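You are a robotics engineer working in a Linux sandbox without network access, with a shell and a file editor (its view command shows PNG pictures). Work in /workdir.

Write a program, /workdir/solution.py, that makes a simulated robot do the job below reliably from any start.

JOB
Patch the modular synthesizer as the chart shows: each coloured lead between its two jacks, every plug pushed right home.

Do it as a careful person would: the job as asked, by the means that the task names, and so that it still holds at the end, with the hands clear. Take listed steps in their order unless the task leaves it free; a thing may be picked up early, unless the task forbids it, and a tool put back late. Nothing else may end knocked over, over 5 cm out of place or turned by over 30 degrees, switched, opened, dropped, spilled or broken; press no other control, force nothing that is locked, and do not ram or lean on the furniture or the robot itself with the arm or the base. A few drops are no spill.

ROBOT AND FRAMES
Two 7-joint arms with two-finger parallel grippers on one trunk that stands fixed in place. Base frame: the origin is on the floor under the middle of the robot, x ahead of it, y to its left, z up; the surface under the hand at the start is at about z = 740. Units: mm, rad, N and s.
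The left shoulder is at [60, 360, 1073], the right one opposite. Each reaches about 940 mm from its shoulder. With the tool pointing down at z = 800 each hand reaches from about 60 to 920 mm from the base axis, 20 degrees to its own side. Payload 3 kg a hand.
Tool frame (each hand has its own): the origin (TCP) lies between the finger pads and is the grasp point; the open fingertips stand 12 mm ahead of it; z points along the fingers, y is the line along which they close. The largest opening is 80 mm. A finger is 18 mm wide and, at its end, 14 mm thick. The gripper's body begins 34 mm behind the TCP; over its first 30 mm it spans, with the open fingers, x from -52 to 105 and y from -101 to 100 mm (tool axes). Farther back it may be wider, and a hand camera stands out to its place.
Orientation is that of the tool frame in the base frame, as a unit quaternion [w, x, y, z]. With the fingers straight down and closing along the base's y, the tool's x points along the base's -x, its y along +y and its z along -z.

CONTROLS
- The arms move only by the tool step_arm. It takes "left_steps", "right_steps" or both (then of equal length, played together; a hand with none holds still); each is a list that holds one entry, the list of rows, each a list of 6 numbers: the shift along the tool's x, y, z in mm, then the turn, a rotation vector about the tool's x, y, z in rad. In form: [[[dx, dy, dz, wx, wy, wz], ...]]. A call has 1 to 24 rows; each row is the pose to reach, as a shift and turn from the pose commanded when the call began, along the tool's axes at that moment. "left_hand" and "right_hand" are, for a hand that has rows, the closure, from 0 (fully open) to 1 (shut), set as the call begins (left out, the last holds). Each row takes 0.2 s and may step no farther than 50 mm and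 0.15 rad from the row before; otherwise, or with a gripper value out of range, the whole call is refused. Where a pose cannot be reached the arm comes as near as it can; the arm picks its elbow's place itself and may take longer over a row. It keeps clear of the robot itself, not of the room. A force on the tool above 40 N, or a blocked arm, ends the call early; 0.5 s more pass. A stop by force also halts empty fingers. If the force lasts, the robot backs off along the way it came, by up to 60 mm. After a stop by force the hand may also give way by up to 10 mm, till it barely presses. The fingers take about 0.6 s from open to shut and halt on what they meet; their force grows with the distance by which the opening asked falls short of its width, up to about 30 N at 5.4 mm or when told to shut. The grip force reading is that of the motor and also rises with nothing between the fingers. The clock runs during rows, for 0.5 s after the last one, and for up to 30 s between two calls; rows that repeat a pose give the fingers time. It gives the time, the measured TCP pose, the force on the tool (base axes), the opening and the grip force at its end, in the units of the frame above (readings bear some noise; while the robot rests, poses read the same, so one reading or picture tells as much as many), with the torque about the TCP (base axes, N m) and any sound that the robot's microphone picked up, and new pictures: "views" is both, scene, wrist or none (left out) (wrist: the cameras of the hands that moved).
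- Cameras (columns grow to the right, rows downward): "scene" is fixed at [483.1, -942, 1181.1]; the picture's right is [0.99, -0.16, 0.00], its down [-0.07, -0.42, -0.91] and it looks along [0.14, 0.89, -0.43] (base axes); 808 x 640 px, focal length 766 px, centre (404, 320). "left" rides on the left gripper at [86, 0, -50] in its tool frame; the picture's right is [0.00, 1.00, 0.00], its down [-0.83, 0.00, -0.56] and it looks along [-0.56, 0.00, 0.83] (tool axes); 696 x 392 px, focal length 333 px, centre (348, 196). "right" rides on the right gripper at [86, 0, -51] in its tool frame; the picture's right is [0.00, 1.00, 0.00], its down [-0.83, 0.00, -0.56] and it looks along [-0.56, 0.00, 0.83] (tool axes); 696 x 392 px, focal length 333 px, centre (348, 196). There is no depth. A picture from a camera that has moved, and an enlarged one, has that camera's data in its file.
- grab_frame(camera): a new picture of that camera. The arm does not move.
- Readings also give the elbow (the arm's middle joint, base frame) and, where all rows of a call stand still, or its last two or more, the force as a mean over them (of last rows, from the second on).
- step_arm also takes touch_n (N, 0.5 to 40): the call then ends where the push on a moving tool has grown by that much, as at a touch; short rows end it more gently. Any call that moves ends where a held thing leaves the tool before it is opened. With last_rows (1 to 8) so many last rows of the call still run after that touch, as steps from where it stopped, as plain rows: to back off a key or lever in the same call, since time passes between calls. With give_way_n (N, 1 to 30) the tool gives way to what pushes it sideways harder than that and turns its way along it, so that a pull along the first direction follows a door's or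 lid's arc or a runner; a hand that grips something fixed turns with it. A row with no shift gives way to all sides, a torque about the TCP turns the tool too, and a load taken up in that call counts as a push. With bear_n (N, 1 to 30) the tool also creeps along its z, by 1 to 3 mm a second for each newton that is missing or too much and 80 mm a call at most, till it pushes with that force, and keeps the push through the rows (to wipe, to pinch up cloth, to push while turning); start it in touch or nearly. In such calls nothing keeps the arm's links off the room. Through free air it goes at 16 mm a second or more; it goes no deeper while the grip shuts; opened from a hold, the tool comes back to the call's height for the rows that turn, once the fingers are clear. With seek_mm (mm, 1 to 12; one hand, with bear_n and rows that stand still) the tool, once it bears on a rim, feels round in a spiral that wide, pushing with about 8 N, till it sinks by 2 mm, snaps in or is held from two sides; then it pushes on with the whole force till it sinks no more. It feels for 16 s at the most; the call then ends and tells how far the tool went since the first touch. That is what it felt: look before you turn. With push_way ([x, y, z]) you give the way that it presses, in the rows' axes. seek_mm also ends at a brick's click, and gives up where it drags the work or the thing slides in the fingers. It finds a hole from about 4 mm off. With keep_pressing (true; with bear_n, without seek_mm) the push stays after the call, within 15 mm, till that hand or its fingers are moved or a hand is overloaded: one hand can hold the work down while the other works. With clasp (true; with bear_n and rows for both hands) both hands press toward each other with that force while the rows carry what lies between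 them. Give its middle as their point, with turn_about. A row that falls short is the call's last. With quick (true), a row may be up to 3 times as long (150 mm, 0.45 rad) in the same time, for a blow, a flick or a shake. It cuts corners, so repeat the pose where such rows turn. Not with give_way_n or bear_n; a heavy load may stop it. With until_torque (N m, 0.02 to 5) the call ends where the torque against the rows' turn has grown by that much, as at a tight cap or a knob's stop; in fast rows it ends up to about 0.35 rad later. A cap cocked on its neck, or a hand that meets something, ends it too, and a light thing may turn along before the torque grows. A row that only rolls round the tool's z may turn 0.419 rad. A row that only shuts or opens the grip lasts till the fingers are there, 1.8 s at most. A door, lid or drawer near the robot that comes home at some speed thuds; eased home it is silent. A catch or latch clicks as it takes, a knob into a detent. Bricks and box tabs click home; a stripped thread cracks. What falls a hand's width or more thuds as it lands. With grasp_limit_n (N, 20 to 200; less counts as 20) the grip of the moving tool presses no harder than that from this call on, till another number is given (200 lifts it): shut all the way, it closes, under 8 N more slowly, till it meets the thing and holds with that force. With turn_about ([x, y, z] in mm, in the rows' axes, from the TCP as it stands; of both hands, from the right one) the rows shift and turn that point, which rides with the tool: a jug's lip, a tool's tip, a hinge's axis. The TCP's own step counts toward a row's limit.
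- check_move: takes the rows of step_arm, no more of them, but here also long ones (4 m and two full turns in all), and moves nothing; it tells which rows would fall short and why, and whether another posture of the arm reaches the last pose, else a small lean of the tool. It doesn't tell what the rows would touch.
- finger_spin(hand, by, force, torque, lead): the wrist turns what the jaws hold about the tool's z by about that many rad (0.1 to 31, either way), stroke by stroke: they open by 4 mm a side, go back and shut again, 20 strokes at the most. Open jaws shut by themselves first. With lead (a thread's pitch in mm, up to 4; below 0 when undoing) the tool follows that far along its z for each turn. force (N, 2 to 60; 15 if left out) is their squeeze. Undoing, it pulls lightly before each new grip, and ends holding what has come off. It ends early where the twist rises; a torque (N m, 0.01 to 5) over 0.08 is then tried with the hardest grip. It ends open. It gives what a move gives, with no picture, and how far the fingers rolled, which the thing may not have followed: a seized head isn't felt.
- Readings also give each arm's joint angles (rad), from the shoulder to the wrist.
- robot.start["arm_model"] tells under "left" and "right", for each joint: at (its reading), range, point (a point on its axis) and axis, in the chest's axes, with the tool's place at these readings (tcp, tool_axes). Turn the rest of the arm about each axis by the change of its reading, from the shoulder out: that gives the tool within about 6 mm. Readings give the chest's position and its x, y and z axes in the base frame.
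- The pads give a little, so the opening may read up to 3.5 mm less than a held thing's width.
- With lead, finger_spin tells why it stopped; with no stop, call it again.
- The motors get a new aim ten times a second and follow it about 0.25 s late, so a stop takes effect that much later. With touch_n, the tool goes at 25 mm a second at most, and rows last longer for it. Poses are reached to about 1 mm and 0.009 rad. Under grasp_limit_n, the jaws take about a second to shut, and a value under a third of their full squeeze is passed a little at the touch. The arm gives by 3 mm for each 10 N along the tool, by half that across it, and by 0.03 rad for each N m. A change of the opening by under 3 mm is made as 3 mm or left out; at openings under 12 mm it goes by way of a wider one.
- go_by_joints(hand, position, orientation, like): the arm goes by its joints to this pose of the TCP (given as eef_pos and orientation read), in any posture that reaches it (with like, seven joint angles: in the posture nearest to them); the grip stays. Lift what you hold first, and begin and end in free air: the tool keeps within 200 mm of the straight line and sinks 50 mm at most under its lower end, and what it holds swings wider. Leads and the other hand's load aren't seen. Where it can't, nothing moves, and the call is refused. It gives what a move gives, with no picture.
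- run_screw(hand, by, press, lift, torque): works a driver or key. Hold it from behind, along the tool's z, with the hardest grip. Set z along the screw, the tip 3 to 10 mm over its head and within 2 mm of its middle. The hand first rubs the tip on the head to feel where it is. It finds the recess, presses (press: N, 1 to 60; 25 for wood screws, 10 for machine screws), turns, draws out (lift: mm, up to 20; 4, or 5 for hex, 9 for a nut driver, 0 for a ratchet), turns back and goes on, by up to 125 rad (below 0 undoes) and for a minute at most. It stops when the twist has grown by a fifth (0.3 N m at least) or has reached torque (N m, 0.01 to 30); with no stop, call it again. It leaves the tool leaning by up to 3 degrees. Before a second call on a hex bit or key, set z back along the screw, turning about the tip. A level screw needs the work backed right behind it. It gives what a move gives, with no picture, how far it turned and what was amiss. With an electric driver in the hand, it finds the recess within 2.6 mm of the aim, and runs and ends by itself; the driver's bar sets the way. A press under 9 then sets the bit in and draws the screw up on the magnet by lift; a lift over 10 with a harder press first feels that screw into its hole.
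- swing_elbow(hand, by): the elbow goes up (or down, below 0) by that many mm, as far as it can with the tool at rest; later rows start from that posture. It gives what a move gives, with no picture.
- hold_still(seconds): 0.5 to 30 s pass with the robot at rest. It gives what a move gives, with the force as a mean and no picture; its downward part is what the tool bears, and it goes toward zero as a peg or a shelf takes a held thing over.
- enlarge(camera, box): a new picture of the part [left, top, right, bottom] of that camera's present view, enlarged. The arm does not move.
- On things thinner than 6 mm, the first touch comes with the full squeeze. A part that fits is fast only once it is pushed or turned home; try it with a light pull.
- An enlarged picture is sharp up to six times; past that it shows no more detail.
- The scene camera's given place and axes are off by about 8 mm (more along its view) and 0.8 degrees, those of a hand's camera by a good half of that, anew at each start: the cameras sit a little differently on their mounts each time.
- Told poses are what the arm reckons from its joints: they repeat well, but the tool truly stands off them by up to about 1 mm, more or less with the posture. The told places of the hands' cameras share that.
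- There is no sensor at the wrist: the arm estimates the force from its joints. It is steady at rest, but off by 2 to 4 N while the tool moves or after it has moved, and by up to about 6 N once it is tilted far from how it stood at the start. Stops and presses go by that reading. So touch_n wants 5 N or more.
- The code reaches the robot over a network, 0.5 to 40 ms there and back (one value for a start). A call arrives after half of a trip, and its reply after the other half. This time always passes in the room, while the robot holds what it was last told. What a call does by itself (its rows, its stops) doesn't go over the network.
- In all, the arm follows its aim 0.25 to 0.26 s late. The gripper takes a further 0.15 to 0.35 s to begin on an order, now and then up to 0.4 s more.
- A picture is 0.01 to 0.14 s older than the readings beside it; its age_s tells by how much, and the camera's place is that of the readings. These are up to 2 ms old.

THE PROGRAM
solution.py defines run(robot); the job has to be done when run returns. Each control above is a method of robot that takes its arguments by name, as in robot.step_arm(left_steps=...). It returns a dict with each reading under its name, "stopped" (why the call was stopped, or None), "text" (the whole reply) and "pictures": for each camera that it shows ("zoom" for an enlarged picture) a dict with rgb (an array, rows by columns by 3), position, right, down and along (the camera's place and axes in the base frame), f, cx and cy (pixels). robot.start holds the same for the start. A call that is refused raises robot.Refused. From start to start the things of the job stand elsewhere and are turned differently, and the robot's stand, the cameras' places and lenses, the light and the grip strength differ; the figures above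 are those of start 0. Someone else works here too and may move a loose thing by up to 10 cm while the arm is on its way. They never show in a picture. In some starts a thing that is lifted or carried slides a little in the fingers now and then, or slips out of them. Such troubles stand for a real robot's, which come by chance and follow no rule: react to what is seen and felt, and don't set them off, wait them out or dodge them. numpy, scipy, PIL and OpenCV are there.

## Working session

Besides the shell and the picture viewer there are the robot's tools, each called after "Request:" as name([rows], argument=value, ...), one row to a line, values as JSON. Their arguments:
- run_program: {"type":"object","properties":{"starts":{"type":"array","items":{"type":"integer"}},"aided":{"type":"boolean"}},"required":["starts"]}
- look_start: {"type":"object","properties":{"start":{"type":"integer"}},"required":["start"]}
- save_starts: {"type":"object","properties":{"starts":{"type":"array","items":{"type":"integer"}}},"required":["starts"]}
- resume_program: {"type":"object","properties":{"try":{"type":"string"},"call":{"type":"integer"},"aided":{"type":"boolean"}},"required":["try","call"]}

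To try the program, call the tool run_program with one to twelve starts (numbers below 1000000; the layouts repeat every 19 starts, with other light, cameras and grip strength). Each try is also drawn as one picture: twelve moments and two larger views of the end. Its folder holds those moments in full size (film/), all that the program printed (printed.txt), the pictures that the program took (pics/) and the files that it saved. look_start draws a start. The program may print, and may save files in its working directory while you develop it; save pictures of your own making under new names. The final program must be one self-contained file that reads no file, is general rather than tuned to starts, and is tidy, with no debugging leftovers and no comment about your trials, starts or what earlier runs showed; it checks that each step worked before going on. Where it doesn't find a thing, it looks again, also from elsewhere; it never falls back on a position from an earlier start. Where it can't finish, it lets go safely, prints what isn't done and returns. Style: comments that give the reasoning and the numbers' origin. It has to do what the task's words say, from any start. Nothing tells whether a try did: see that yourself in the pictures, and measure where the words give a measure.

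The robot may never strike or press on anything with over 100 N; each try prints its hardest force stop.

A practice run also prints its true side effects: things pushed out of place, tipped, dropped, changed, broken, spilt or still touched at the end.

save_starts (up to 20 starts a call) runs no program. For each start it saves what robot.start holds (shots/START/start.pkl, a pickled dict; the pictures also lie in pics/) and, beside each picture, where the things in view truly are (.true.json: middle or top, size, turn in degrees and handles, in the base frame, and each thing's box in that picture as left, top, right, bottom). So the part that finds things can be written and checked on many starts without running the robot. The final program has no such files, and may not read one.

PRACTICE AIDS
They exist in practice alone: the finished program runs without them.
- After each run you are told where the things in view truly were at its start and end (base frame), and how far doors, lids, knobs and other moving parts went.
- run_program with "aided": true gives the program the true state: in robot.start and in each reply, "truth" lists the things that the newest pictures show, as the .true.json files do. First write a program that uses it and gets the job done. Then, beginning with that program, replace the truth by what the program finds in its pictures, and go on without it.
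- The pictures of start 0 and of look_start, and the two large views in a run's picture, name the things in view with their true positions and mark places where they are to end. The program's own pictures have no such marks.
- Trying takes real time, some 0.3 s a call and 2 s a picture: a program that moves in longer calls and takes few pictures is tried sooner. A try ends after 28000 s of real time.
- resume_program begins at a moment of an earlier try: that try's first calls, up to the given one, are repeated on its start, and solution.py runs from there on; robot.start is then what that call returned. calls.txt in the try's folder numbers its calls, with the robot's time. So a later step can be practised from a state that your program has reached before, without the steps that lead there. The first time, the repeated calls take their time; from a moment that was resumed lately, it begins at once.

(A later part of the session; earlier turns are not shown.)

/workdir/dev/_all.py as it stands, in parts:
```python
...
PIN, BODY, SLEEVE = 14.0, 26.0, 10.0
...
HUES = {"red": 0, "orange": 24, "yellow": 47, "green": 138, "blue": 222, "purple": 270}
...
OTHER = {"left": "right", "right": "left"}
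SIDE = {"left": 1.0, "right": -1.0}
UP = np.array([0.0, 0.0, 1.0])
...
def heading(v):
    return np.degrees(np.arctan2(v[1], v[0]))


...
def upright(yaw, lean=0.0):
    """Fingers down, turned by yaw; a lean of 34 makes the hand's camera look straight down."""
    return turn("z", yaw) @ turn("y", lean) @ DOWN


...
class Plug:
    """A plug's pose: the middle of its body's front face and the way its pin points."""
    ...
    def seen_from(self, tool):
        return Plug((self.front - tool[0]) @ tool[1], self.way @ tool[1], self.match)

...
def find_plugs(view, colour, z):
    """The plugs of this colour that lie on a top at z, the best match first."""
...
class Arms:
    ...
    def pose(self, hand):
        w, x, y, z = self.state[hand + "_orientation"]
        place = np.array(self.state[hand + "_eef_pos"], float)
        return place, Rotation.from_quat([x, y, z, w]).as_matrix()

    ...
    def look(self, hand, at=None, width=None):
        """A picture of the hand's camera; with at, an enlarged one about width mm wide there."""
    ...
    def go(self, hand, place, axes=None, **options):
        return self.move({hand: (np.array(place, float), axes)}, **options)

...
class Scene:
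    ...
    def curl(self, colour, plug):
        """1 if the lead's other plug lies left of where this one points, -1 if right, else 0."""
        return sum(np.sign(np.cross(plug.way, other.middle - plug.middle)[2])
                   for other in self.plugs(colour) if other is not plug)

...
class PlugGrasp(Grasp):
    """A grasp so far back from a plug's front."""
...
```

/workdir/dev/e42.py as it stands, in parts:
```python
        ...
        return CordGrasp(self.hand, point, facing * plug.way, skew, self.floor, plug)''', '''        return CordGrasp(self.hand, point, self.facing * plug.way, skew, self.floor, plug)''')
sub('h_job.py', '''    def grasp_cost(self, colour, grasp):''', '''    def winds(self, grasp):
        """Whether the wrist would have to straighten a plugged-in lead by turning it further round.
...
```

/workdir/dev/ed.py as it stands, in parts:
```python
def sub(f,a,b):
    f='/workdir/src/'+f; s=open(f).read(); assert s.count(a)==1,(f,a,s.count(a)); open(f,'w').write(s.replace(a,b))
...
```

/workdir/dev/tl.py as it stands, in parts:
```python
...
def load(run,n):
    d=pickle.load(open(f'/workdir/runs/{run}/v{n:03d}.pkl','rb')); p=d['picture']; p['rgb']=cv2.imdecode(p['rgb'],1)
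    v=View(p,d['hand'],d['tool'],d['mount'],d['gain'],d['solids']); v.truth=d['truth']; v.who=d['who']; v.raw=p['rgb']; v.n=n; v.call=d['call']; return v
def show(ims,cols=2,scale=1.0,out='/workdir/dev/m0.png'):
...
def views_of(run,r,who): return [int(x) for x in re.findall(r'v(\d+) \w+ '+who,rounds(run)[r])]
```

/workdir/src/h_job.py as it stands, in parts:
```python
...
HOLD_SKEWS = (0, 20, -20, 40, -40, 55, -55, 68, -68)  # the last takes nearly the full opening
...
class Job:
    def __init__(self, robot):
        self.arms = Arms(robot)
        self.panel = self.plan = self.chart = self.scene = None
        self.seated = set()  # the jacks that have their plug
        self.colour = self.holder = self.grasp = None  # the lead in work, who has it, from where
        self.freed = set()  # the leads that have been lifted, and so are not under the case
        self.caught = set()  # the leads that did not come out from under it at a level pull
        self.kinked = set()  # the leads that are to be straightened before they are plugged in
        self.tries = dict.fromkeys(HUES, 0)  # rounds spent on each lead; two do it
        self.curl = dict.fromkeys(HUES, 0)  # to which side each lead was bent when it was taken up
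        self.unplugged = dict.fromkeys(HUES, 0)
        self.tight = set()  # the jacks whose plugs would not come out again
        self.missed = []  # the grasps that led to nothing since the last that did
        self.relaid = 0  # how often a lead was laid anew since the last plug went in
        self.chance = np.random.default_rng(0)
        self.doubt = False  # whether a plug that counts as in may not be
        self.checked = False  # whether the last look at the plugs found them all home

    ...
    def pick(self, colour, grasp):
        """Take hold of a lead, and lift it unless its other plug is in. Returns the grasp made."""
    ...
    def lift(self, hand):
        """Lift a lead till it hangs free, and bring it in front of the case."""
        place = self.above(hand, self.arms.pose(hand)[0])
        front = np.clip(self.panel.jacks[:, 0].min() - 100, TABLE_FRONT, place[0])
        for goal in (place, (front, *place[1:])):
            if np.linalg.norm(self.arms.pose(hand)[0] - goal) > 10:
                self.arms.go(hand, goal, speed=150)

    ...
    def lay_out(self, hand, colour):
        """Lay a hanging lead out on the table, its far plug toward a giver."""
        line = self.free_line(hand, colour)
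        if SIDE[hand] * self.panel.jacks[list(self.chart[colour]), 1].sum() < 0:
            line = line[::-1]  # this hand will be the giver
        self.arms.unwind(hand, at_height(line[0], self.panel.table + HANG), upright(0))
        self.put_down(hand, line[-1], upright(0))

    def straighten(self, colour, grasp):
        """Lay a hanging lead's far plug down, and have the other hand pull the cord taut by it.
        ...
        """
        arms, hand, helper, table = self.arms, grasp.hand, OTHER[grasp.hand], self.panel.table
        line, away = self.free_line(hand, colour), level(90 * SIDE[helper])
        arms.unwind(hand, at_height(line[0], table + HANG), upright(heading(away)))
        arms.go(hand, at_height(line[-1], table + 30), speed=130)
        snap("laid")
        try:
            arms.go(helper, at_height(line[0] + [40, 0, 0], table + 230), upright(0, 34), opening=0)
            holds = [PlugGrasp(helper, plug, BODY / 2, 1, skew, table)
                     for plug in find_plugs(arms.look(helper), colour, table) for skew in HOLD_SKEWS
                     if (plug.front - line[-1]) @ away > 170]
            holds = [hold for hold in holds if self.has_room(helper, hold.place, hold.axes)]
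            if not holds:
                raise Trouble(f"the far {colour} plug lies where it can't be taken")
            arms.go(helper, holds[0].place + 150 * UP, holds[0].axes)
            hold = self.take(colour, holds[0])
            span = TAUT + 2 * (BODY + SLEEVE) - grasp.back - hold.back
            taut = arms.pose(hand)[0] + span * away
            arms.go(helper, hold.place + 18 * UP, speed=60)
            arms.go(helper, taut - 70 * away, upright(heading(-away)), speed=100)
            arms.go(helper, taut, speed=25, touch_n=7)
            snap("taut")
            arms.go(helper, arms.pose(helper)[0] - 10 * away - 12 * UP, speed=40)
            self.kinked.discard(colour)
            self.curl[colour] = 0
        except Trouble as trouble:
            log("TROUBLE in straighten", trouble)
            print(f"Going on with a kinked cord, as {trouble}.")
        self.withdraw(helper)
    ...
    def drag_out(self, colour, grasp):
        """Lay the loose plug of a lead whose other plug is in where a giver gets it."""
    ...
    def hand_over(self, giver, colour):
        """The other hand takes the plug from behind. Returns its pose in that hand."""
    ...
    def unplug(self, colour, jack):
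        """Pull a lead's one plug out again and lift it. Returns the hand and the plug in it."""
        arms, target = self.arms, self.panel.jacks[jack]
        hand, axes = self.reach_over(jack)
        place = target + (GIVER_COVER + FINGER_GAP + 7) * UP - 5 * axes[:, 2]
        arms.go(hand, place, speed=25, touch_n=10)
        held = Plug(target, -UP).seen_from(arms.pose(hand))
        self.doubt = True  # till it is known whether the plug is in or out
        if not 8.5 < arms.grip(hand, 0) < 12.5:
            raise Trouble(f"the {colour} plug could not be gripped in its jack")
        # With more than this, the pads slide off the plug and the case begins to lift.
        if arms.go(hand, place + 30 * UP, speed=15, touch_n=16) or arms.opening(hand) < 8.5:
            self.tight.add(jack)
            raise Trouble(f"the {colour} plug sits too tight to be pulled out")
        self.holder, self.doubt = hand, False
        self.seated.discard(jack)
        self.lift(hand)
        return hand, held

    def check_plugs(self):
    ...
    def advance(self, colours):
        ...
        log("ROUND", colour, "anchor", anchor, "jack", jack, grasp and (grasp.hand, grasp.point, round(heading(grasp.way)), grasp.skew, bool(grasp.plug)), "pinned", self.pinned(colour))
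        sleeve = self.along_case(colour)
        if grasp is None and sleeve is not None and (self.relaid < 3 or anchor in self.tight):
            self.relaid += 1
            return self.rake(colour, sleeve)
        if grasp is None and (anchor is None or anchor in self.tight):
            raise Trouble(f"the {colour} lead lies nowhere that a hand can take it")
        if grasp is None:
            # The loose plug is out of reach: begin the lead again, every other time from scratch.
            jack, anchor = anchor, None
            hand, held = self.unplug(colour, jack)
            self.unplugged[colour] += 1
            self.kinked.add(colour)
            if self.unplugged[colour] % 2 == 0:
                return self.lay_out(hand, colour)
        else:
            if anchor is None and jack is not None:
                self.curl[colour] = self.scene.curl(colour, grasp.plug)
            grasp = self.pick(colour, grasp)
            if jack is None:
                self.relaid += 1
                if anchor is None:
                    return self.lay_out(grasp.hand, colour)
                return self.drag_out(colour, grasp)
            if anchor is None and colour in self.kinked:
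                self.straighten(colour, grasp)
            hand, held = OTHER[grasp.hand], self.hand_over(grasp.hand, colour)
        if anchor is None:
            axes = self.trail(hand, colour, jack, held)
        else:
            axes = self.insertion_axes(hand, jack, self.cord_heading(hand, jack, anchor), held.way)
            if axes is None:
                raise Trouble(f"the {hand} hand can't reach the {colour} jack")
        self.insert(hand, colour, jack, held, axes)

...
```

```bash
cd /workdir/dev; grep -n -B14 -A10 "TROUBLE in straighten" ../runs/042_start32/log.txt | cut -c1-220; cat > t40.py <<'E'
from tl import *
v=load('042_start32',23)
print(v.who, v.hand, v.place)
for c in ['green','yellow','red','blue','orange','purple']:
    for z in (740,750,760):
        print(c,z,[(p.front,round(heading(p.way)),round(p.match,2)) for p in find_plugs(v,c,z)])
show([v],1,1.6)
E
python3 t40.py; grep ROUND ../runs/042_start32/log.txt
```

```text
61-    c46 t=69.5 press L p=[678.9 102.  804.5] F=[-4.8 -0.6 14.6] op=14.0 q=[ 0.   0.8  0.4  1.7 -0.4  0.7  0.6] ey=319   
62-    c47 t=70.4 press L p=[678.9 101.7 804.6] F=[-2.8 -2.2 17.1] op=14.0 q=[ 0.   0.8  0.4  1.7 -0.4  0.7  0.6] ey=319   
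63-    c48 t=71.7 draw_out R p=[ 512.  -134.2  766.4] F=[-0.3  1.5 -1.6] op=10.0 q=[ 0.   0.5  0.4  2.3 -0.5  0.4  0.4] ey=-323   
64-    c49 t=75.6 draw_out R p=[ 352.8 -341.2  765.2] F=[-0.2  0.9  1.8] op=10.0 q=[-0.1  0.3 -0.1  2.9 -0.9 -0.   0.3] ey=-380   
65-    c50 t=80.1 draw_out R p=[ 420.4 -341.1 1085.7] F=[-2.   0.4 -0.1] op=10.0 q=[-0.5 -0.7  0.5  2.6  0.3  1.2 -0.6] ey=-261   
66-    c51 t=81.0 relax L p=[679.2 101.7 804.6] F=[ 0.3 -1.2  3.2] op=14.0 q=[ 0.   0.8  0.4  1.7 -0.4  0.7  0.6] ey=319   
67-    c52 t=82.4 withdraw L p=[679.2 101.7 804.6] F=[-0.2 -1.1  2.5] op=20.0 q=[ 0.   0.8  0.4  1.7 -0.4  0.7  0.6] ey=319 {'left_hand': 0.75}  
68-    c53 t=84.1 withdraw L p=[679.4 101.7 854.8] F=[-0.3 -1.2  0. ] op=20.0 q=[-0.   0.7  0.5  1.7 -0.4  0.8  0.6] ey=326   
69-    c54 t=85.8 withdraw L p=[ 678.9  102.  1000.3] F=[-0.9 -1.4  0.4] op=20.0 q=[-0.1  0.5  0.5  1.6 -0.3  1.1  0.5] ey=329   
70-    c55 t=88.1 unwind L p=[ 429.4  440.1 1150.1] F=[ 1.3 -1.2  1.1] op=20.0 q=[-0.5 -0.5  0.2  2.3  0.1  1.5 -0.3] ey=309 {'hand': 'left'}  
71-    c56 t=90.8 unwind R p=[ 450.9   80.1 1085.3] F=[-2.5 -2.  -0.8] op=10.0 q=[ 0.6  0.1  0.3  1.9 -0.   1.1 -0.7] ey=-278 {'hand': 'right'}  
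72-    c57 t=95.1 straighten R p=[ 450.4 -220.7  770.7] F=[0.3 0.4 0.2] op=10.0 q=[ 0.3  0.3  0.   2.6 -0.1  0.2 -1.2] ey=-306   
73-    c59 t=98.3 straighten L p=[490.2  79.3 971.6] F=[-0.9 -0.4  1.1] op=0.0 q=[-0.1  0.4  0.7  1.9  0.1  1.5  0.5] ey=332 {'left_hand': 1.0}  
74-    v023 left straighten f=333
75:TROUBLE in straighten the far green plug lies where it can't be taken
76-    c61 t=100.6 withdraw L p=[ 518.8   79.6 1013.2] F=[-2.1 -0.6  0.3] op=0.0 q=[-0.1  0.4  0.7  1.7  0.1  1.6  0.5] ey=331   
77-    c62 t=101.3 withdraw L p=[ 517.8   79.4 1002.1] F=[-1.  -1.1  1.3] op=0.0 q=[-0.1  0.4  0.6  1.7  0.   1.6  0.5] ey=331   
78-    c63 t=103.6 unwind L p=[ 429.8  440.3 1149.7] F=[-0.3 -2.1  0.5] op=0.0 q=[-0.5 -0.5  0.2  2.3  0.1  1.5 -0.3] ey=310 {'hand': 'left'}  
79-    c64 t=106.8 lift R p=[ 451.4 -221.  1084.8] F=[-1.7  1.5  1.5] op=10.0 q=[ 0.3 -0.4  0.1  2.5  0.   1.1 -1.3] ey=-370   
80-    c65 t=109.1 unwind R p=[ 482.9   -5.7 1089.3] F=[-0.1  1.9  1.2] op=10.0 q=[ 0.3 -0.1  0.2  2.3  1.2  0.8 -1.8] ey=-332 {'hand': 'right'}  
81-    c66 t=113.0 hand_over L p=[ 383.3   95.2 1166.7] F=[0.5 0.1 0.6] op=32.0 q=[-0.3 -0.8  0.6  2.6  1.3  1.4  1.3] ey=260 {'left_hand': 0.6}  
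82-    v024 left hand_over f=1420
83-    c68 t=114.9 hand_over L p=[ 582.8   95.3 1167. ] F=[-1.2 -0.6  0.9] op=32.0 q=[-0.5 -0.1  0.8  2.   1.   1.1  1.4] ey=330 {'left_hand': 0.6}  
84-    v025 left hand_over f=1436
85-    offered 0.84 [0.1 1.8 7.2] [56.8  1.3 -4.1]
straighten left [ 450.49   77.58 1064.29]
green 740 [(array([ 449.73, -232.62,  745.45]), -90, np.float32(0.97)), (array([501.92,  17.42, 745.45]), 52, np.float32(0.92))]
green 750 [(array([ 449.83, -222.78,  755.45]), -89, np.float32(0.95)), (array([500.26,  19.22, 755.45]), 52, np.float32(0.88))]
green 760 [(array([ 449.95, -212.89,  765.45]), -89, np.float32(0.92)), (array([498.33,  21.21, 765.45]), 52, np.float32(0.79))]
yellow 740 [(array([497.41, 364.37, 745.45]), -174, np.float32(1.0)), (array([491.68, 400.96, 745.45]), -173, np.float32(0.95))]
yellow 750 [(array([494.8 , 354.65, 755.44]), -171, np.float32(1.0)), (array([490.73, 391.04, 755.45]), -173, np.float32(0.91))]
yellow 760 [(array([494.6 , 346.03, 765.45]), -172, np.float32(0.98)), (array([489.15, 381.07, 765.45]), -173, np.float32(0.83))]
red 740 []
red 750 []
red 760 []
blue 740 []
blue 750 []
blue 760 []
orange 740 []
orange 750 []
orange 760 []
purple 740 [(array([479.65, 194.25, 745.45]), -143, np.float32(1.0)), (array([456.84, 224.85, 745.45]), -144, np.float32(0.99))]
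purple 750 [(array([456.79, 220.16, 755.45]), -144, np.float32(0.98)), (array([478.76, 190.72, 755.45]), -144, np.float32(0.98))]
purple 760 [(array([456.83, 215.3 , 765.45]), -143, np.float32(0.96)), (array([477.85, 187.32, 765.45]), -143, np.float32(0.92))]
ROUND green anchor None jack 1 ('right', array([ 511.4, -132.6,  745.7]), -156, 0, True) pinned True
ROUND green anchor 1 jack None ('left', array([514.2, 245. , 742.3]), 153, -20, False) pinned False
ROUND green anchor 1 jack None ('left', array([538.3, 228.4, 745.7]), 157, 0, True) pinned False
ROUND green anchor 1 jack 6 None pinned False
```

View /workdir/dev/m0.png

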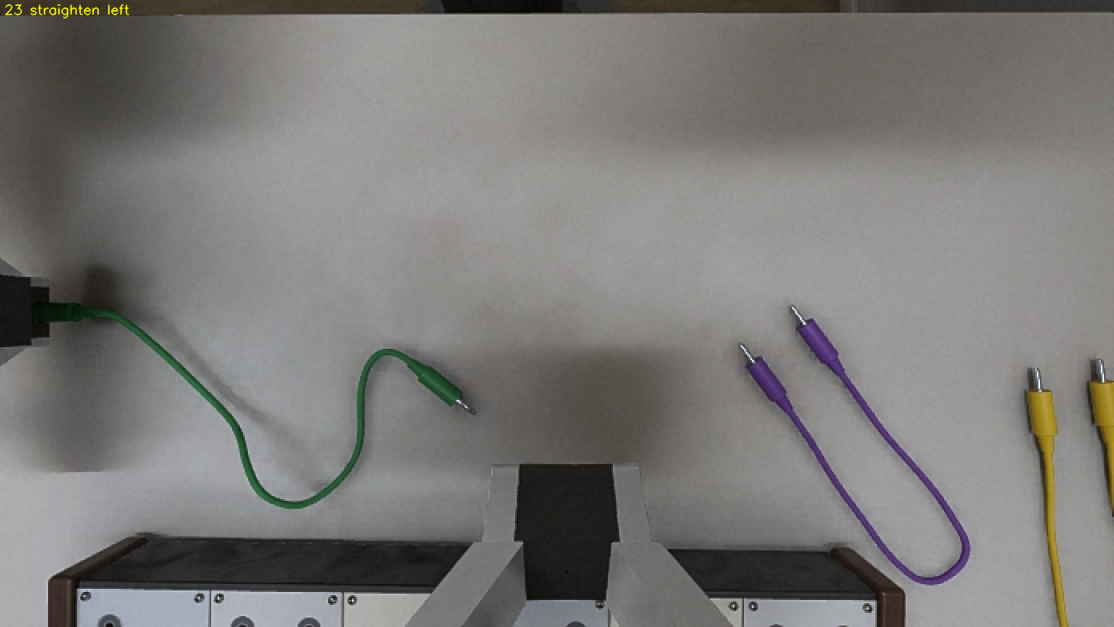

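```bash
cd /workdir/dev; ls ../runs/042_start57/ | grep '^s0'; grep -E "ROUND|TROUBLE|NOTE|trail|straighten|insert " ../runs/042_start57/log.txt | cut -c1-200 | head -50; cat x10.py; cat t27.py
```

```text
s0065_laid.jpg
s0083_taut.jpg
s0124_rise.jpg
s0142_trouble.jpg
s0168_drag_out.jpg
s0221_rise.jpg
ROUND purple anchor None jack 11 ('left', array([494.7, 128. , 745.9]), 166, 0, True) pinned True
    c64 t=101.4 straighten L p=[442.6 220.2 768.9] F=[-2.  -1.5  0.1] op=10.1 q=[ 0.3  0.3  0.   2.7 -0.1  0.1 -1.2] ey=302   
    c66 t=104.6 straighten R p=[482.  -79.3 970.6] F=[-0.4  0.6 -0.6] op=0.0 q=[-0.1  0.4  0.7  1.9  0.1  1.4  0.5] ey=-333 {'right_hand': 1.0}  
    v023 right straighten f=333
    c68 t=108.3 straighten R p=[479.5 -80.4 936.8] F=[ 0.  -0.3 -0.3] op=0.0 q=[-0.3  0.3  0.9  2.2 -0.1  1.  -0.7] ey=-341   
    c69 t=111.5 straighten R p=[475.5 -80.4 902.7] F=[-0.4  0.8  0.1] op=0.0 q=[-0.5  0.3  1.   2.4 -0.4  0.7 -1.7] ey=-352   
    c80 t=125.9 straighten R p=[476.1 -79.1 770.4] F=[-0.7  0.3 -0.4] op=10.1 q=[-0.1  0.6  0.6  2.3 -0.8  0.5 -1.4] ey=-346   
    c81 t=128.6 straighten R p=[442.7 -69.3 769.1] F=[-0.7 -0.2 -0.2] op=10.5 q=[ 0.1  0.5  0.5  2.4 -0.6  0.4 -0.5] ey=-304   
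    c82 t=132.6 straighten R p=[ 442.5 -140.   769. ] F=[-0.7  1.7 -1.2] op=10.1 q=[-0.   0.4  0.4  2.5 -0.7  0.3 -0.6] ey=-332 {'touch_n': 7}  
    c84 t=133.9 straighten R p=[ 442.6 -129.8  756.6] F=[-0.5  0.6 -0.8] op=10.1 q=[ 0.   0.5  0.4  2.5 -0.7  0.3 -0.5] ey=-324   
    c102 t=171.2 trail R p=[ 415.5  -82.7 1094.3] F=[0.2 0.7 0.6] op=10.5 q=[-0.3 -0.6  0.7  2.5  0.9  1.1 -0.9] ey=-275   
    c103 t=176.2 trail R p=[ 354.7 -144.9 1084.7] F=[ 0.5 -0.1 -0.2] op=10.5 q=[ 0.2 -0.7  0.4  2.6  0.3  1.1 -2.9] ey=-347   
    c104 t=177.9 trail R p=[ 364.7 -143.9 1025.5] F=[-0.4 -0.8 -0.3] op=10.5 q=[ 0.1 -0.6  0.5  2.7  0.3  0.9 -2.9] ey=-336   
    c105 t=180.4 trail R p=[ 470.3 -118.2  915.3] F=[ 0.3 -1.   0.1] op=10.5 q=[-0.   0.   0.6  2.5 -0.1  0.6 -2.7] ey=-319   
    c106 t=182.7 insert R p=[607.7 -87.8 900.5] F=[-0.7  0.2 -1.3] op=10.5 q=[ 0.   0.4  0.5  2.  -0.3  0.7 -2.7] ey=-318   
    v028 right insert f=333
    c108 t=185.5 insert R p=[608.1 -86.3 847.6] F=[-0.8 -0.3  0.5] op=10.5 q=[ 0.1  0.5  0.4  2.  -0.4  0.6 -2.6] ey=-313   
    v029 right insert f=620
    c110 t=187.2 insert R p=[605.1 -89.9 832.8] F=[ 1.  -0.2  0.3] op=10.5 q=[ 0.1  0.6  0.4  2.  -0.4  0.6 -2.6] ey=-313   
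    c111 t=198.4 insert R p=[605.5 -89.6 816.6] F=[0.3 1.1 0.3] op=10.5 q=[ 0.1  0.6  0.4  2.  -0.4  0.6 -2.6] ey=-313 {'bear_n': 12, 'seek_mm': 4} ['the right tool went since the first touch: [-0.2, 
    v030 right insert f=814
    insert purple 11 snap True proud 0.6 off [  0.1  -0.  -13.4] match 1.0
    c120 t=206.5 insert R p=[606.1 -89.2 815. ] F=[ 0.   0.9 -0.8] op=18.5 q=[ 0.1  0.6  0.4  2.  -0.4  0.6 -2.6] ey=-313 {'right_hand': 0.76}  
NOTE pressed True
ROUND purple anchor 11 jack None ('right', array([527.9, -86.6, 742.4]), -104, -68, False) pinned False
TROUBLE the fingers closed to 0.0 mm, which is not the purple lead
ROUND purple anchor 11 jack None ('left', array([499.6, -58.6, 742.4]), 118, 40, False) pinned False
ROUND purple anchor 11 jack 8 ('left', array([385.5, -80. , 745.9]), -165, 0, True) pinned False
NOTE refused
    c200 t=345.6 insert R p=[603.3 -22.7 901.6] F=[-0.6  0.2  0. ] op=10.1 q=[0.2 0.5 0.3 1.9 0.1 0.7 1.8] ey=-290   
    v045 right insert f=333
    c202 t=348.4 insert R p=[602.9 -21.8 847.3] F=[ 0.1  2.1 -0.6] op=10.1 q=[0.2 0.6 0.3 1.9 0.1 0.6 1.8] ey=-286   
    v046 right insert f=634
    c204 t=350.2 insert R p=[604.  -21.7 834.2] F=[-0.5  1.1 -0.3] op=10.1 q=[0.2 0.6 0.3 1.9 0.1 0.6 1.8] ey=-284   
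    c205 t=360.8 insert R p=[603.8 -19.3 820.5] F=[-1.  -1.3 -0.4] op=10.5 q=[0.2 0.6 0.3 1.9 0.1 0.6 1.8] ey=-279 {'bear_n': 12, 'seek_mm': 4} ['the right tool went since the first touch: [0.4, 2.3, 
    v047 right insert f=859
    insert purple 8 snap False proud 6.56 off [-0.3  2.3 -7.4] match 1.0
    c217 t=371.4 insert R p=[603.9 -19.6 815. ] F=[ 0.  -0.8 -0.9] op=18.5 q=[0.2 0.7 0.3 1.9 0.1 0.6 1.8] ey=-278 {'right_hand': 0.76}  
NOTE pressed True
MAX_ROUNDS = 4
for _n in ("rise", "drag_out"): _after(_n)
_adv2 = Job.advance
def _adv3(self, colours):
    if len(self.seated) >= 2: raise _Stop()
    return _adv2(self, colours)
Job.advance = _adv3
from tl import *
import sys
ims=[]
for a in sys.argv[1:]:
    run,r=a.split(':'); run=f'038_start{run}' if '_' not in run else run
    vs=[load(run,n) for n in views_of(run,int(r),'survey')]
    st=sorted(glob.glob(f'/workdir/runs/{run}/state*.pkl'))[int(r)-1]; panel=Panel(*pickle.load(open(st,'rb'))['panel'])
    m=re.search(r'ROUND (\w+) anchor (\w+)',rounds(run)[int(r)]); y=JACK_XY[int(m[2]),1] if m[2]!='None' else 0
    pt=panel.place([-90,y,-50])
    for v in vs[:2]:
        u=v.project(pt).astype(int); im=np.pad(np.clip(v.rgb,0,255).astype(np.uint8),((300,300),(300,300),(0,0)))
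        u=np.clip(u,[-150,-150],[840,540])+300
        im=cv2.resize(im[u[1]-105:u[1]+105,u[0]-115:u[0]+115],None,fx=1.5,fy=1.5,interpolation=cv2.INTER_CUBIC); cv2.putText(im,f'{a} {v.hand}',(4,14),0,.5,(255,255,0),1,cv2.LINE_AA); ims.append(im)
show(ims,4)
```

```bash
cd /workdir/dev; python3 - <<'E'
from tl import *
ims=[cv2.imread(f'/workdir/runs/042_start57/{f}')[...,::-1][150:560,100:760] for f in ('s0065_laid.jpg','s0083_taut.jpg','s0124_rise.jpg')]
ims+= [load('042_start57',n) for n in [28]+views_of('042_start57',2,'survey')[:2]]
show(ims,2)
E
```

```text
(no output)
```

View /workdir/dev/m0.png

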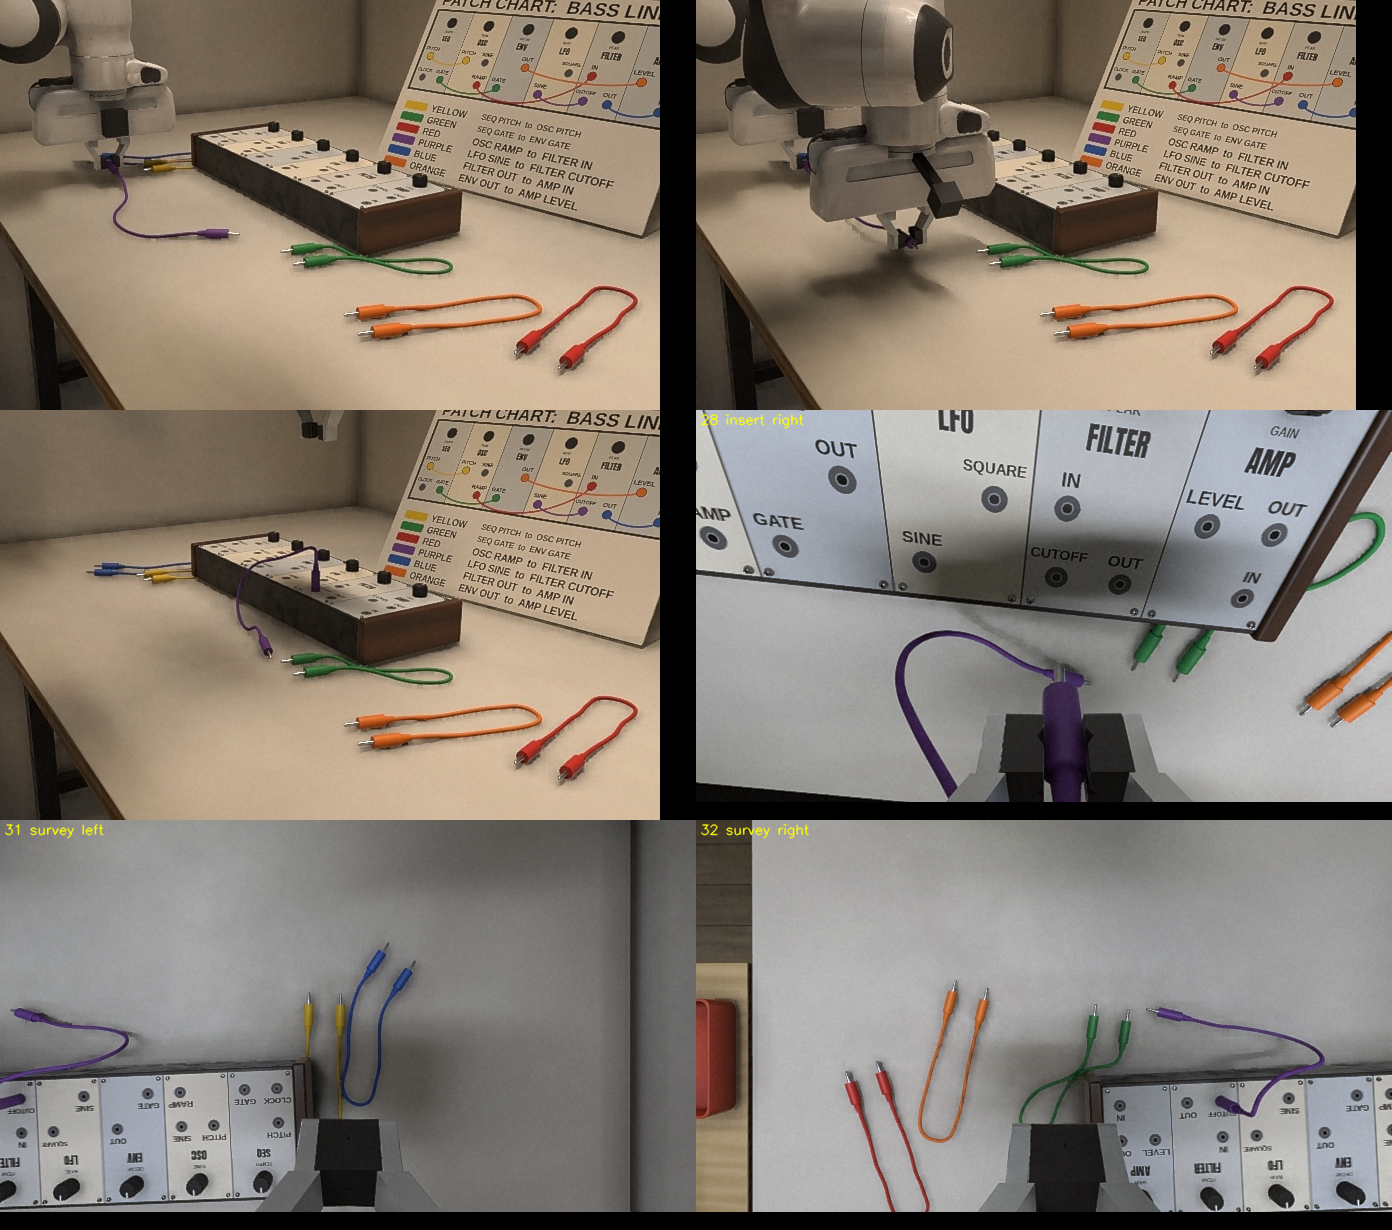

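```bash
cd /workdir/dev; python3 - <<'E'
from ed import *
f='h_job.py'
sub(f,'''            holds = [PlugGrasp(helper, plug, BODY / 2, 1, skew, table)
                     for plug in find_plugs(arms.look(helper), colour, table) for skew in HOLD_SKEWS
                     if (plug.front - line[-1]) @ away > 170]
''','''            holds = [PlugGrasp(helper, plug, BODY / 2, facing, skew, table)
                     for plug in find_plugs(arms.look(helper), colour, table)
                     for facing in (1, -1) for skew in HOLD_SKEWS
                     if (plug.front - line[-1]) @ away > 170]
''')
sub(f,'''            arms.go(helper, taut - 70 * away, upright(heading(-away)), speed=100)
''','''            twist = SIDE[helper] * (-90 if hold.facing > 0 else 65)  # the wrist ends there
            arms.go(helper, taut - 70 * away, upright(twist), speed=100)
''')
sub(f,'''            # The loose plug is out of reach: begin the lead again, every other time from scratch.
            jack, anchor = anchor, None
            hand, held = self.unplug(colour, jack)
            self.unplugged[colour] += 1
            self.kinked.add(colour)
            if self.unplugged[colour] % 2 == 0:
                return self.lay_out(hand, colour)
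        else:
            if anchor is None and jack is not None:
                self.curl[colour] = self.scene.curl(colour, grasp.plug)
            grasp = self.pick(colour, grasp)
            if jack is None:
                self.relaid += 1
                if anchor is None:
                    return self.lay_out(grasp.hand, colour)
                return self.drag_out(colour, grasp)
            if anchor is None and colour in self.kinked:
                self.straighten(colour, grasp)
            hand, held = OTHER[grasp.hand], self.hand_over(grasp.hand, colour)
''','''            # The loose plug is out of reach: begin the lead again from scratch.
            self.kinked.add(colour)
            return self.lay_out(self.unplug(colour, anchor), colour)
        if anchor is None and jack is not None:
            self.curl[colour] = self.scene.curl(colour, grasp.plug)
        grasp = self.pick(colour, grasp)
        if jack is None:
            self.relaid += 1
            if anchor is None:
                return self.lay_out(grasp.hand, colour)
            return self.drag_out(colour, grasp)
        if anchor is None and colour in self.kinked:
            self.straighten(colour, grasp)
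        hand, held = OTHER[grasp.hand], self.hand_over(grasp.hand, colour)
''')
sub(f,'''        self.unplugged = dict.fromkeys(HUES, 0)
''','')
sub(f,'''Pull a lead's one plug out again and lift it. Returns the hand and the plug in it."""''','''Pull a lead's one plug out again and lift it. Returns the hand that has it."""''')
sub(f,'''        held = Plug(target, -UP).seen_from(arms.pose(hand))
        self.doubt = True  # till''','''        self.doubt = True  # till''')
sub(f,'''        self.holder, self.doubt = hand, False
        self.seated.discard(jack)
        self.lift(hand)
        return hand, held
''','''        self.holder, self.doubt, self.relaid = hand, False, 0
        self.seated.discard(jack)
        self.lift(hand)
        return hand
''')
E
cat ed.py; grep -n "ROUND\|TROUBLE" ../runs/038_start49/log.txt | head -8; awk '/^== round 1 /,/^== round 3 /' ../runs/038_start49/log.txt | grep -v "^    v" | cut -c1-105,150-290 | sed 's/q=.*ey=[-0-9]*//' | head -90
```

```text
def sub(f,a,b):
    f='/workdir/src/'+f; s=open(f).read(); assert s.count(a)==1,(f,a,s.count(a)); open(f,'w').write(s.replace(a,b))
def between(f,a,b,new):
    f='/workdir/src/'+f; s=open(f).read(); assert s.count(a)==1,(a,s.count(a)); i=s.index(a); j=s.index(b,i) if b else len(s); open(f,'w').write(s[:i]+new+s[j:])
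40:ROUND green anchor None jack 1 ('right', array([ 555. , -270.4,  746.2]), -166, 0, True) pinned True
63:TROUBLE a move was stopped in row 7 (right hand): the held thing left the tool; the commanded pose is now the measured one
77:ROUND green anchor None jack None ('right', array([ 573.8, -285.2,  744.6]), -145, 0, True) pinned True
133:ROUND blue anchor None jack 15 ('left', array([564.4, 339.3, 746.2]), -170, 0, True) pinned False
189:ROUND blue anchor 15 jack 12 ('left', array([ 480.5, -247.7,  746.2]), -158, 0, True) pinned False
244:ROUND green anchor None jack 1 ('right', array([ 505.8, -165.9,  746.2]), -62, 0, True) pinned False
265:TROUBLE the green plug does not sit right in the right hand
278:ROUND red anchor None jack 5 ('right', array([ 475.5, -367.6,  746.2]), -166, 0, True) pinned False
== round 1 after call 24, real 68 s, cpu 10 s, seated []
    c25 t=34.3 look_from L p=[ 631.   259.6 1049.7] F=[-0.4  0.1  1.8] op=0.0 q=[-0.   0.5  0.3  1.4 -0. _hand': 1.0}  
    c25 t=34.3 look_from R p=[ 631.1 -260.7 1049.3] F=[ 1.4 -1.5  0.4] op=0.0 q=[-0.2  0.6  0.5  1.3 -0.1t_hand': 1.0}  
ROUND green anchor None jack 1 ('right', array([ 555. , -270.4,  746.2]), -166, 0, True) pinned True
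    c28 t=43.9 unwind L p=[ 429.4  372.2 1149.8] F=[-0.3 -0.5  0.5] op=0.0 q=[-0.3 -0.5  0.3  2.3  0.1  1
    c29 t=46.0 pick R p=[ 555.  -270.8  943.3] F=[ 2.3  0.  -0.1] op=0.0 q=[-0.4  0.1  0.6  2.4 -0.1  0.7
    c30 t=47.8 aim R p=[ 564.  -304.2  822.9] F=[-1.   0.4 -3. ] op=19.8 q=[-0.3  0.4  0.4  2.4 -0.3  0.5
    c32 t=49.1 aim R p=[ 546.6 -237.   823. ] F=[ 1.7 -0.6  0.1] op=19.8 q=[-0.2  0.4  0.4  2.4 -0.3  0.5
    aimed (array([ 555.2, -270.7,  746.2]), array([-55.3, -13.6,   3. ]), 0.91, False)
    c34 t=51.7 straddle R p=[ 554.7 -270.7  797.1] F=[ 0.7 -0.6 -1.4] op=19.8 q=[-0.3  0.4  0.4  2.4 -0.4
    c35 t=53.0 straddle R p=[ 554.5 -270.7  768.5] F=[ 1.9 -0.7  0.5] op=19.8 q=[-0.2  0.5  0.3  2.3 -0.5
    c36 t=54.7 touch_down R p=[ 554.6 -270.7  755. ] F=[ 2.  -0.5 -2.2] op=19.8 q=[-0.2  0.5  0.3  2.3 -0
    c37 t=56.6 touch_down R p=[ 554.7 -270.8  752.4] F=[ 1.6  0.1 -1.9] op=19.8 q=[-0.2  0.6  0.3  2.3 -0d in row 7 (right hand): the force on the tool changed by as much as was asked; the commanded pose now lies on the row's lin
    c38 t=57.9 pick R p=[ 554.7 -270.8  752.4] F=[ 1.7  0.1 -2.1] op=10.2 q=[-0.2  0.6  0.3  2.3 -0.5  0.
    c39 t=61.4 hold_case L p=[723.4   7.  958.7] F=[-0.5  0.6  0.8] op=14.1 q=[ 0.2  0.8  0.5  1.2 -0.3  
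    c40 t=64.1 hold_case L p=[750.   -5.8 817. ] F=[0.2 0.5 0. ] op=14.1 q=[ 0.3  1.1  0.4  1.  -0.4  1.1
    c41 t=65.6 touch_down L p=[750.4  -5.6 807.9] F=[-0.1 -0.4  1.3] op=14.1 q=[ 0.3  1.2  0.4  1.  -0.4 
    c42 t=67.8 touch_down L p=[750.1  -6.3 804.1] F=[0.7 0.8 3.8] op=14.1 q=[ 0.3  1.2  0.4  1.  -0.4  1.
    c43 t=68.7 press L p=[750.2  -6.7 804. ] F=[-2.2  1.3 10.1] op=14.1 q=[ 0.3  1.2  0.4  1.  -0.4  1.1 
    c44 t=69.6 press L p=[750.2  -6.9 803.7] F=[-3.   1.8 12. ] op=14.1 q=[ 0.3  1.2  0.4  1.  -0.4  1.1 
    c45 t=70.5 press L p=[750.2  -6.8 803.7] F=[-1.   1.2 13.4] op=14.1 q=[ 0.3  1.2  0.4  1.  -0.4  1.1 
    c46 t=71.4 press L p=[750.2  -6.8 803.8] F=[-3.   1.  16.2] op=14.1 q=[ 0.3  1.2  0.4  1.  -0.4  1.1 
    c47 t=72.7 draw_out R p=[ 555.8 -270.4  767.1] F=[ 5.8 -1.6 -4. ] op=10.2 q=[-0.2  0.5  0.3  2.3 -0.5
    c48 t=75.1 draw_out R p=[ 492.3 -331.1  766.3] F=[ 1.4  0.  -0.3] op=0.0 q=[-0.3  0.4  0.3  2.6 -0.5  hand): the held thing left the tool; the commanded pose is now the measured one
TROUBLE a move was stopped in row 7 (right hand): the held thing left the tool; the commanded pose is now
    c50 t=76.1 relax L p=[750.4  -8.8 812.2] F=[-0.2  0.5  0.3] op=14.1 q=[ 0.3  1.2  0.4  1.  -0.4  1.1 
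    c51 t=77.2 withdraw L p=[750.4  -8.7 812. ] F=[-0.3  0.3  0.5] op=19.8 q=[ 0.3  1.2  0.4  1.  -0.4  1
    c52 t=78.7 withdraw L p=[749.4  -6.4 854.5] F=[ 0.1  0.7 -0.8] op=19.8 q=[ 0.3  1.1  0.4  1.  -0.4  1
    c53 t=80.4 withdraw L p=[ 713.3   12.2 1003. ] F=[ 0.5 -1.  -0.1] op=19.8 q=[ 0.2  0.7  0.5  1.2 -0.3
    c54 t=83.3 unwind L p=[ 429.7  372.5 1149.9] F=[ 0.6  0.5 -0.2] op=19.8 q=[-0.3 -0.5  0.3  2.3  0.1  
    c55 t=85.0 withdraw R p=[ 491.5 -332.   815.4] F=[ 1.6 -0.5  0.3] op=0.0 q=[-0.5  0.3  0.5  2.6 -0.3 
    c56 t=86.9 withdraw R p=[ 492.9 -330.7 1001.5] F=[ 4.2  0.2 -2.5] op=0.0 q=[-0.5 -0.3  0.5  2.5  0.2 
    c57 t=88.5 unwind R p=[ 429.9 -470.  1149.5] F=[ 1.4  0.1 -0.7] op=0.0 q=[-0.5 -0.5  0.2  2.3  0.   1
== round 2 after call 57, real 185 s, cpu 19 s, seated []
    c58 t=90.8 look_from L p=[ 632.3  260.8 1050.2] F=[0.5 0.2 0.9] op=0.0 q=[-0.2  0.6  0.4  1.3 -0.1  1nd': 1.0}  
    c58 t=90.8 look_from R p=[ 631.6 -259.8 1050.2] F=[ 2.3  1.3 -0.8] op=0.0 q=[-0.2  0.6  0.5  1.3 -0.1t_hand': 1.0}  
ROUND green anchor None jack None ('right', array([ 573.8, -285.2,  744.6]), -145, 0, True) pinned True
    c61 t=98.6 unwind L p=[ 429.9  372.  1149.6] F=[-0.3 -0.9 -0.9] op=0.0 q=[-0.3 -0.5  0.3  2.3  0.1  1
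    c62 t=100.9 pick R p=[ 574.3 -285.5  942.9] F=[4.  0.1 0.9] op=0.0 q=[-0.4  0.1  0.5  2.3 -0.1  0.7 -
    c63 t=102.6 aim R p=[ 594.8 -313.7  822.6] F=[-0.3 -0.3 -0.1] op=19.8 q=[-0.4  0.4  0.4  2.3 -0.4  0.
    c65 t=104.0 aim R p=[ 553.6 -256.1  823.2] F=[ 2.8 -0.8 -0.2] op=19.8 q=[-0.3  0.4  0.5  2.4 -0.4  0.
    aimed (array([ 543.5, -307. ,  745.6]), array([-46.8, -32.6,   0.2]), 0.96, False)
    c67 t=107.5 straddle R p=[ 573.9 -286.8  797.2] F=[ 3.1  0.5 -1. ] op=19.8 q=[-0.3  0.5  0.4  2.3 -0.
    c68 t=108.8 straddle R p=[ 572.6 -285.3  768.3] F=[ 2.1  0.7 -1.9] op=19.8 q=[-0.3  0.5  0.3  2.3 -0.
    c69 t=110.3 touch_down R p=[ 574.2 -286.5  763.4] F=[ 1.7 -1.6 -0.8] op=19.8 q=[-0.2  0.6  0.3  2.3 -ed in row 4 (right hand): the force on the tool changed by as much as was asked; the commanded pose now lies on the row's lin
    c70 t=111.6 aim R p=[ 592.7 -314.3  823.2] F=[ 2.5  0.4 -0.8] op=19.8 q=[-0.4  0.4  0.4  2.3 -0.4  0.
    c72 t=112.9 aim R p=[ 553.1 -257.7  822.4] F=[ 4.3  1.  -0.9] op=19.8 q=[-0.3  0.4  0.4  2.4 -0.4  0.
    aimed (array([ 543.5, -306.5,  746.2]), array([-46.7, -32.6,   1.2]), 0.95, False)
    c74 t=116.8 straddle R p=[ 517.9 -323.9  798. ] F=[ 2.9  0.9 -0.6] op=19.8 q=[-0.4  0.4  0.4  2.5 -0.
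    c75 t=118.1 straddle R p=[ 518.1 -324.4  767.2] F=[ 2.6 -0.3 -2.3] op=19.8 q=[-0.3  0.4  0.3  2.5 -0.
    c76 t=119.8 touch_down R p=[ 518.7 -324.1  755.6] F=[ 0.8 -0.4 -0.1] op=19.8 q=[-0.3  0.5  0.3  2.5 -
    c77 t=121.9 touch_down R p=[ 518.  -324.2  752.2] F=[2.1 1.3 2.7] op=19.8 q=[-0.3  0.5  0.3  2.5 -0.5
    c78 t=122.8 relax R p=[ 517.  -323.9  752.4] F=[ 2.2  0.6 -2.9] op=19.8 q=[-0.3  0.5  0.3  2.5 -0.5  
    c79 t=123.5 straddle R p=[ 518.3 -324.5  753.1] F=[ 0.3 -0.1 -0.7] op=19.8 q=[-0.3  0.5  0.3  2.5 -0.
    c80 t=126.8 straddle R p=[ 573.3 -285.6  753.5] F=[ 0.6 -1.5 -0.2] op=19.8 q=[-0.2  0.6  0.3  2.3 -0.
    c81 t=128.2 pick R p=[ 573.3 -285.6  753.4] F=[ 2.4 -1.3  0.3] op=5.8 q=[-0.2  0.6  0.3  2.3 -0.5  0.
    c82 t=131.7 hold_case L p=[717.2   9.4 958. ] F=[ 0.3  0.5 -0.5] op=14.1 q=[ 0.2  0.8  0.5  1.2 -0.3 
    c83 t=134.4 hold_case L p=[744.5  -6.8 817.7] F=[ 0.1 -0.7  0.6] op=14.1 q=[ 0.3  1.1  0.4  1.  -0.4 
    c84 t=135.9 touch_down L p=[743.3  -4.8 807.1] F=[-0.7  0.  -0.4] op=14.1 q=[ 0.3  1.1  0.4  1.  -0.4
    c85 t=137.8 touch_down L p=[744.   -5.8 804.2] F=[-0.2 -1.1  2. ] op=14.1 q=[ 0.3  1.1  0.4  1.  -0.4
    c86 t=138.8 press L p=[744.   -5.7 804.1] F=[ 1.1 -1.1  7.4] op=13.8 q=[ 0.3  1.1  0.4  1.  -0.4  1. 
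    c87 t=140.1 draw_out R p=[ 585.8 -281.2  770.7] F=[ 0.1 -0.5  1.5] op=5.8 q=[-0.2  0.6  0.3  2.2 -0.4
    c88 t=145.2 draw_out R p=[ 613.  -268.7  811. ] F=[ 3.8  3.2 -9.3] op=5.8 q=[ 0.3  0.5 -0.1  2.3 -2.7
    c89 t=150.3 draw_out R p=[ 612.1 -268.3  978.5] F=[  4.3   1.4 -23.4] op=5.8 q=[ 0.4  0.1 -0.2  2.3 -
    c90 t=152.7 draw_out R p=[ 612.7 -270.7 1041.2] F=[ 4.9  1.5 -2.8] op=5.8 q=[ 0.3 -0.1 -0.2  2.3 -2.1t hand): the force on the tool passed its limit at 84 N (the readings are from after the stop); the commande
    c91 t=153.6 relax L p=[745.3  -5.9 813.3] F=[0.4 0.5 0.3] op=14.1 q=[ 0.3  1.1  0.4  1.  -0.4  1.1  0
    c92 t=154.3 hold_case L p=[743.1  -5.1 816.2] F=[0.5 1.3 0.1] op=14.1 q=[ 0.3  1.1  0.4  1.  -0.4  1.
    c93 t=155.8 touch_down L p=[743.7  -5.6 807.3] F=[-0.3 -0.2  0.4] op=14.1 q=[ 0.3  1.1  0.4  1.  -0.4
    c94 t=157.3 touch_down L p=[743.6  -5.7 807. ] F=[-0.7  0.   0.1] op=14.1 q=[ 0.3  1.1  0.4  1.  -0.4n row 5 (left hand): the force on the tool changed by as much as was asked; the commanded pose now lies on the row's line
    c95 t=158.2 press L p=[744.7  -5.9 806.7] F=[ 0.  -0.6  5.2] op=14.1 q=[ 0.3  1.1  0.4  1.  -0.4  1. 
    c96 t=161.7 draw_out R p=[ 614.  -270.3 1142.8] F=[ 2.6 -0.9 -4.1] op=5.8 q=[ 0.3 -0.2 -0.2  2.4 -1.5
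    c97 t=162.6 relax L p=[745.3  -5.9 806.3] F=[-0.1  0.1  0.2] op=14.1 q=[ 0.3  1.1  0.4  1.  -0.4  1.1
    c98 t=163.9 withdraw L p=[745.3  -5.9 806.3] F=[-0.1  0.   0.2] op=19.8 q=[ 0.3  1.1  0.4  1.  -0.4  
    c99 t=165.5 withdraw L p=[744.8  -4.9 854.6] F=[ 0.   0.8 -0.3] op=19.8 q=[ 0.3  1.1  0.4  1.1 -0.4  
    c100 t=167.2 withdraw L p=[ 717.7    9.  1002.5] F=[0.4 0.8 0. ] op=19.8 q=[ 0.2  0.8  0.4  1.2 -0.3 
    c101 t=169.9 unwind L p=[ 429.7  371.9 1150.2] F=[ 0.6 -0.4  0. ] op=19.8 q=[-0.3 -0.5  0.3  2.3  0.1
    c102 t=171.2 lift R p=[ 613.9 -269.9 1085.8] F=[ 2.  -1.  -2.4] op=5.8 q=[ 0.3 -0.1 -0.2  2.4 -1.9  0
    c103 t=172.8 lift R p=[ 552.1 -270.1 1086.3] F=[ 5.4 -0.5 -2.8] op=5.8 q=[ 0.3 -0.3 -0.2  2.6 -1.8  0
    c104 t=177.4 unwind R p=[ 492.7 -220.  1086. ] F=[ 3.3 -0.5 -1.8] op=5.4 q=[ 0.1 -0.3  0.2  2.3  0.1 
    c105 t=181.5 put_down R p=[491.6  81.  805.9] F=[ 0.5 -0.4 -0.6] op=4.8 q=[ 0.5  0.6  0.3  1.9 -0.3  
    c106 t=184.4 put_down R p=[492.8  79.8 757.5] F=[ 1.5  0.7 -0.3] op=4.8 q=[ 0.5  0.7  0.3  1.9 -0.4  
    c107 t=185.7 put_down R p=[492.8  79.8 756.6] F=[ 2.3  0.4 -1.3] op=29.8 q=[ 0.5  0.7  0.3  1.9 -0.4 
    c108 t=187.8 put_down R p=[493.9  79.9 961.2] F=[ 1.2 -0.4 -2.5] op=29.8 q=[ 0.4  0.4  0.4  1.9 -0.2 
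== round 3 after call 108, real 465 s, cpu 29 s, seated []
```

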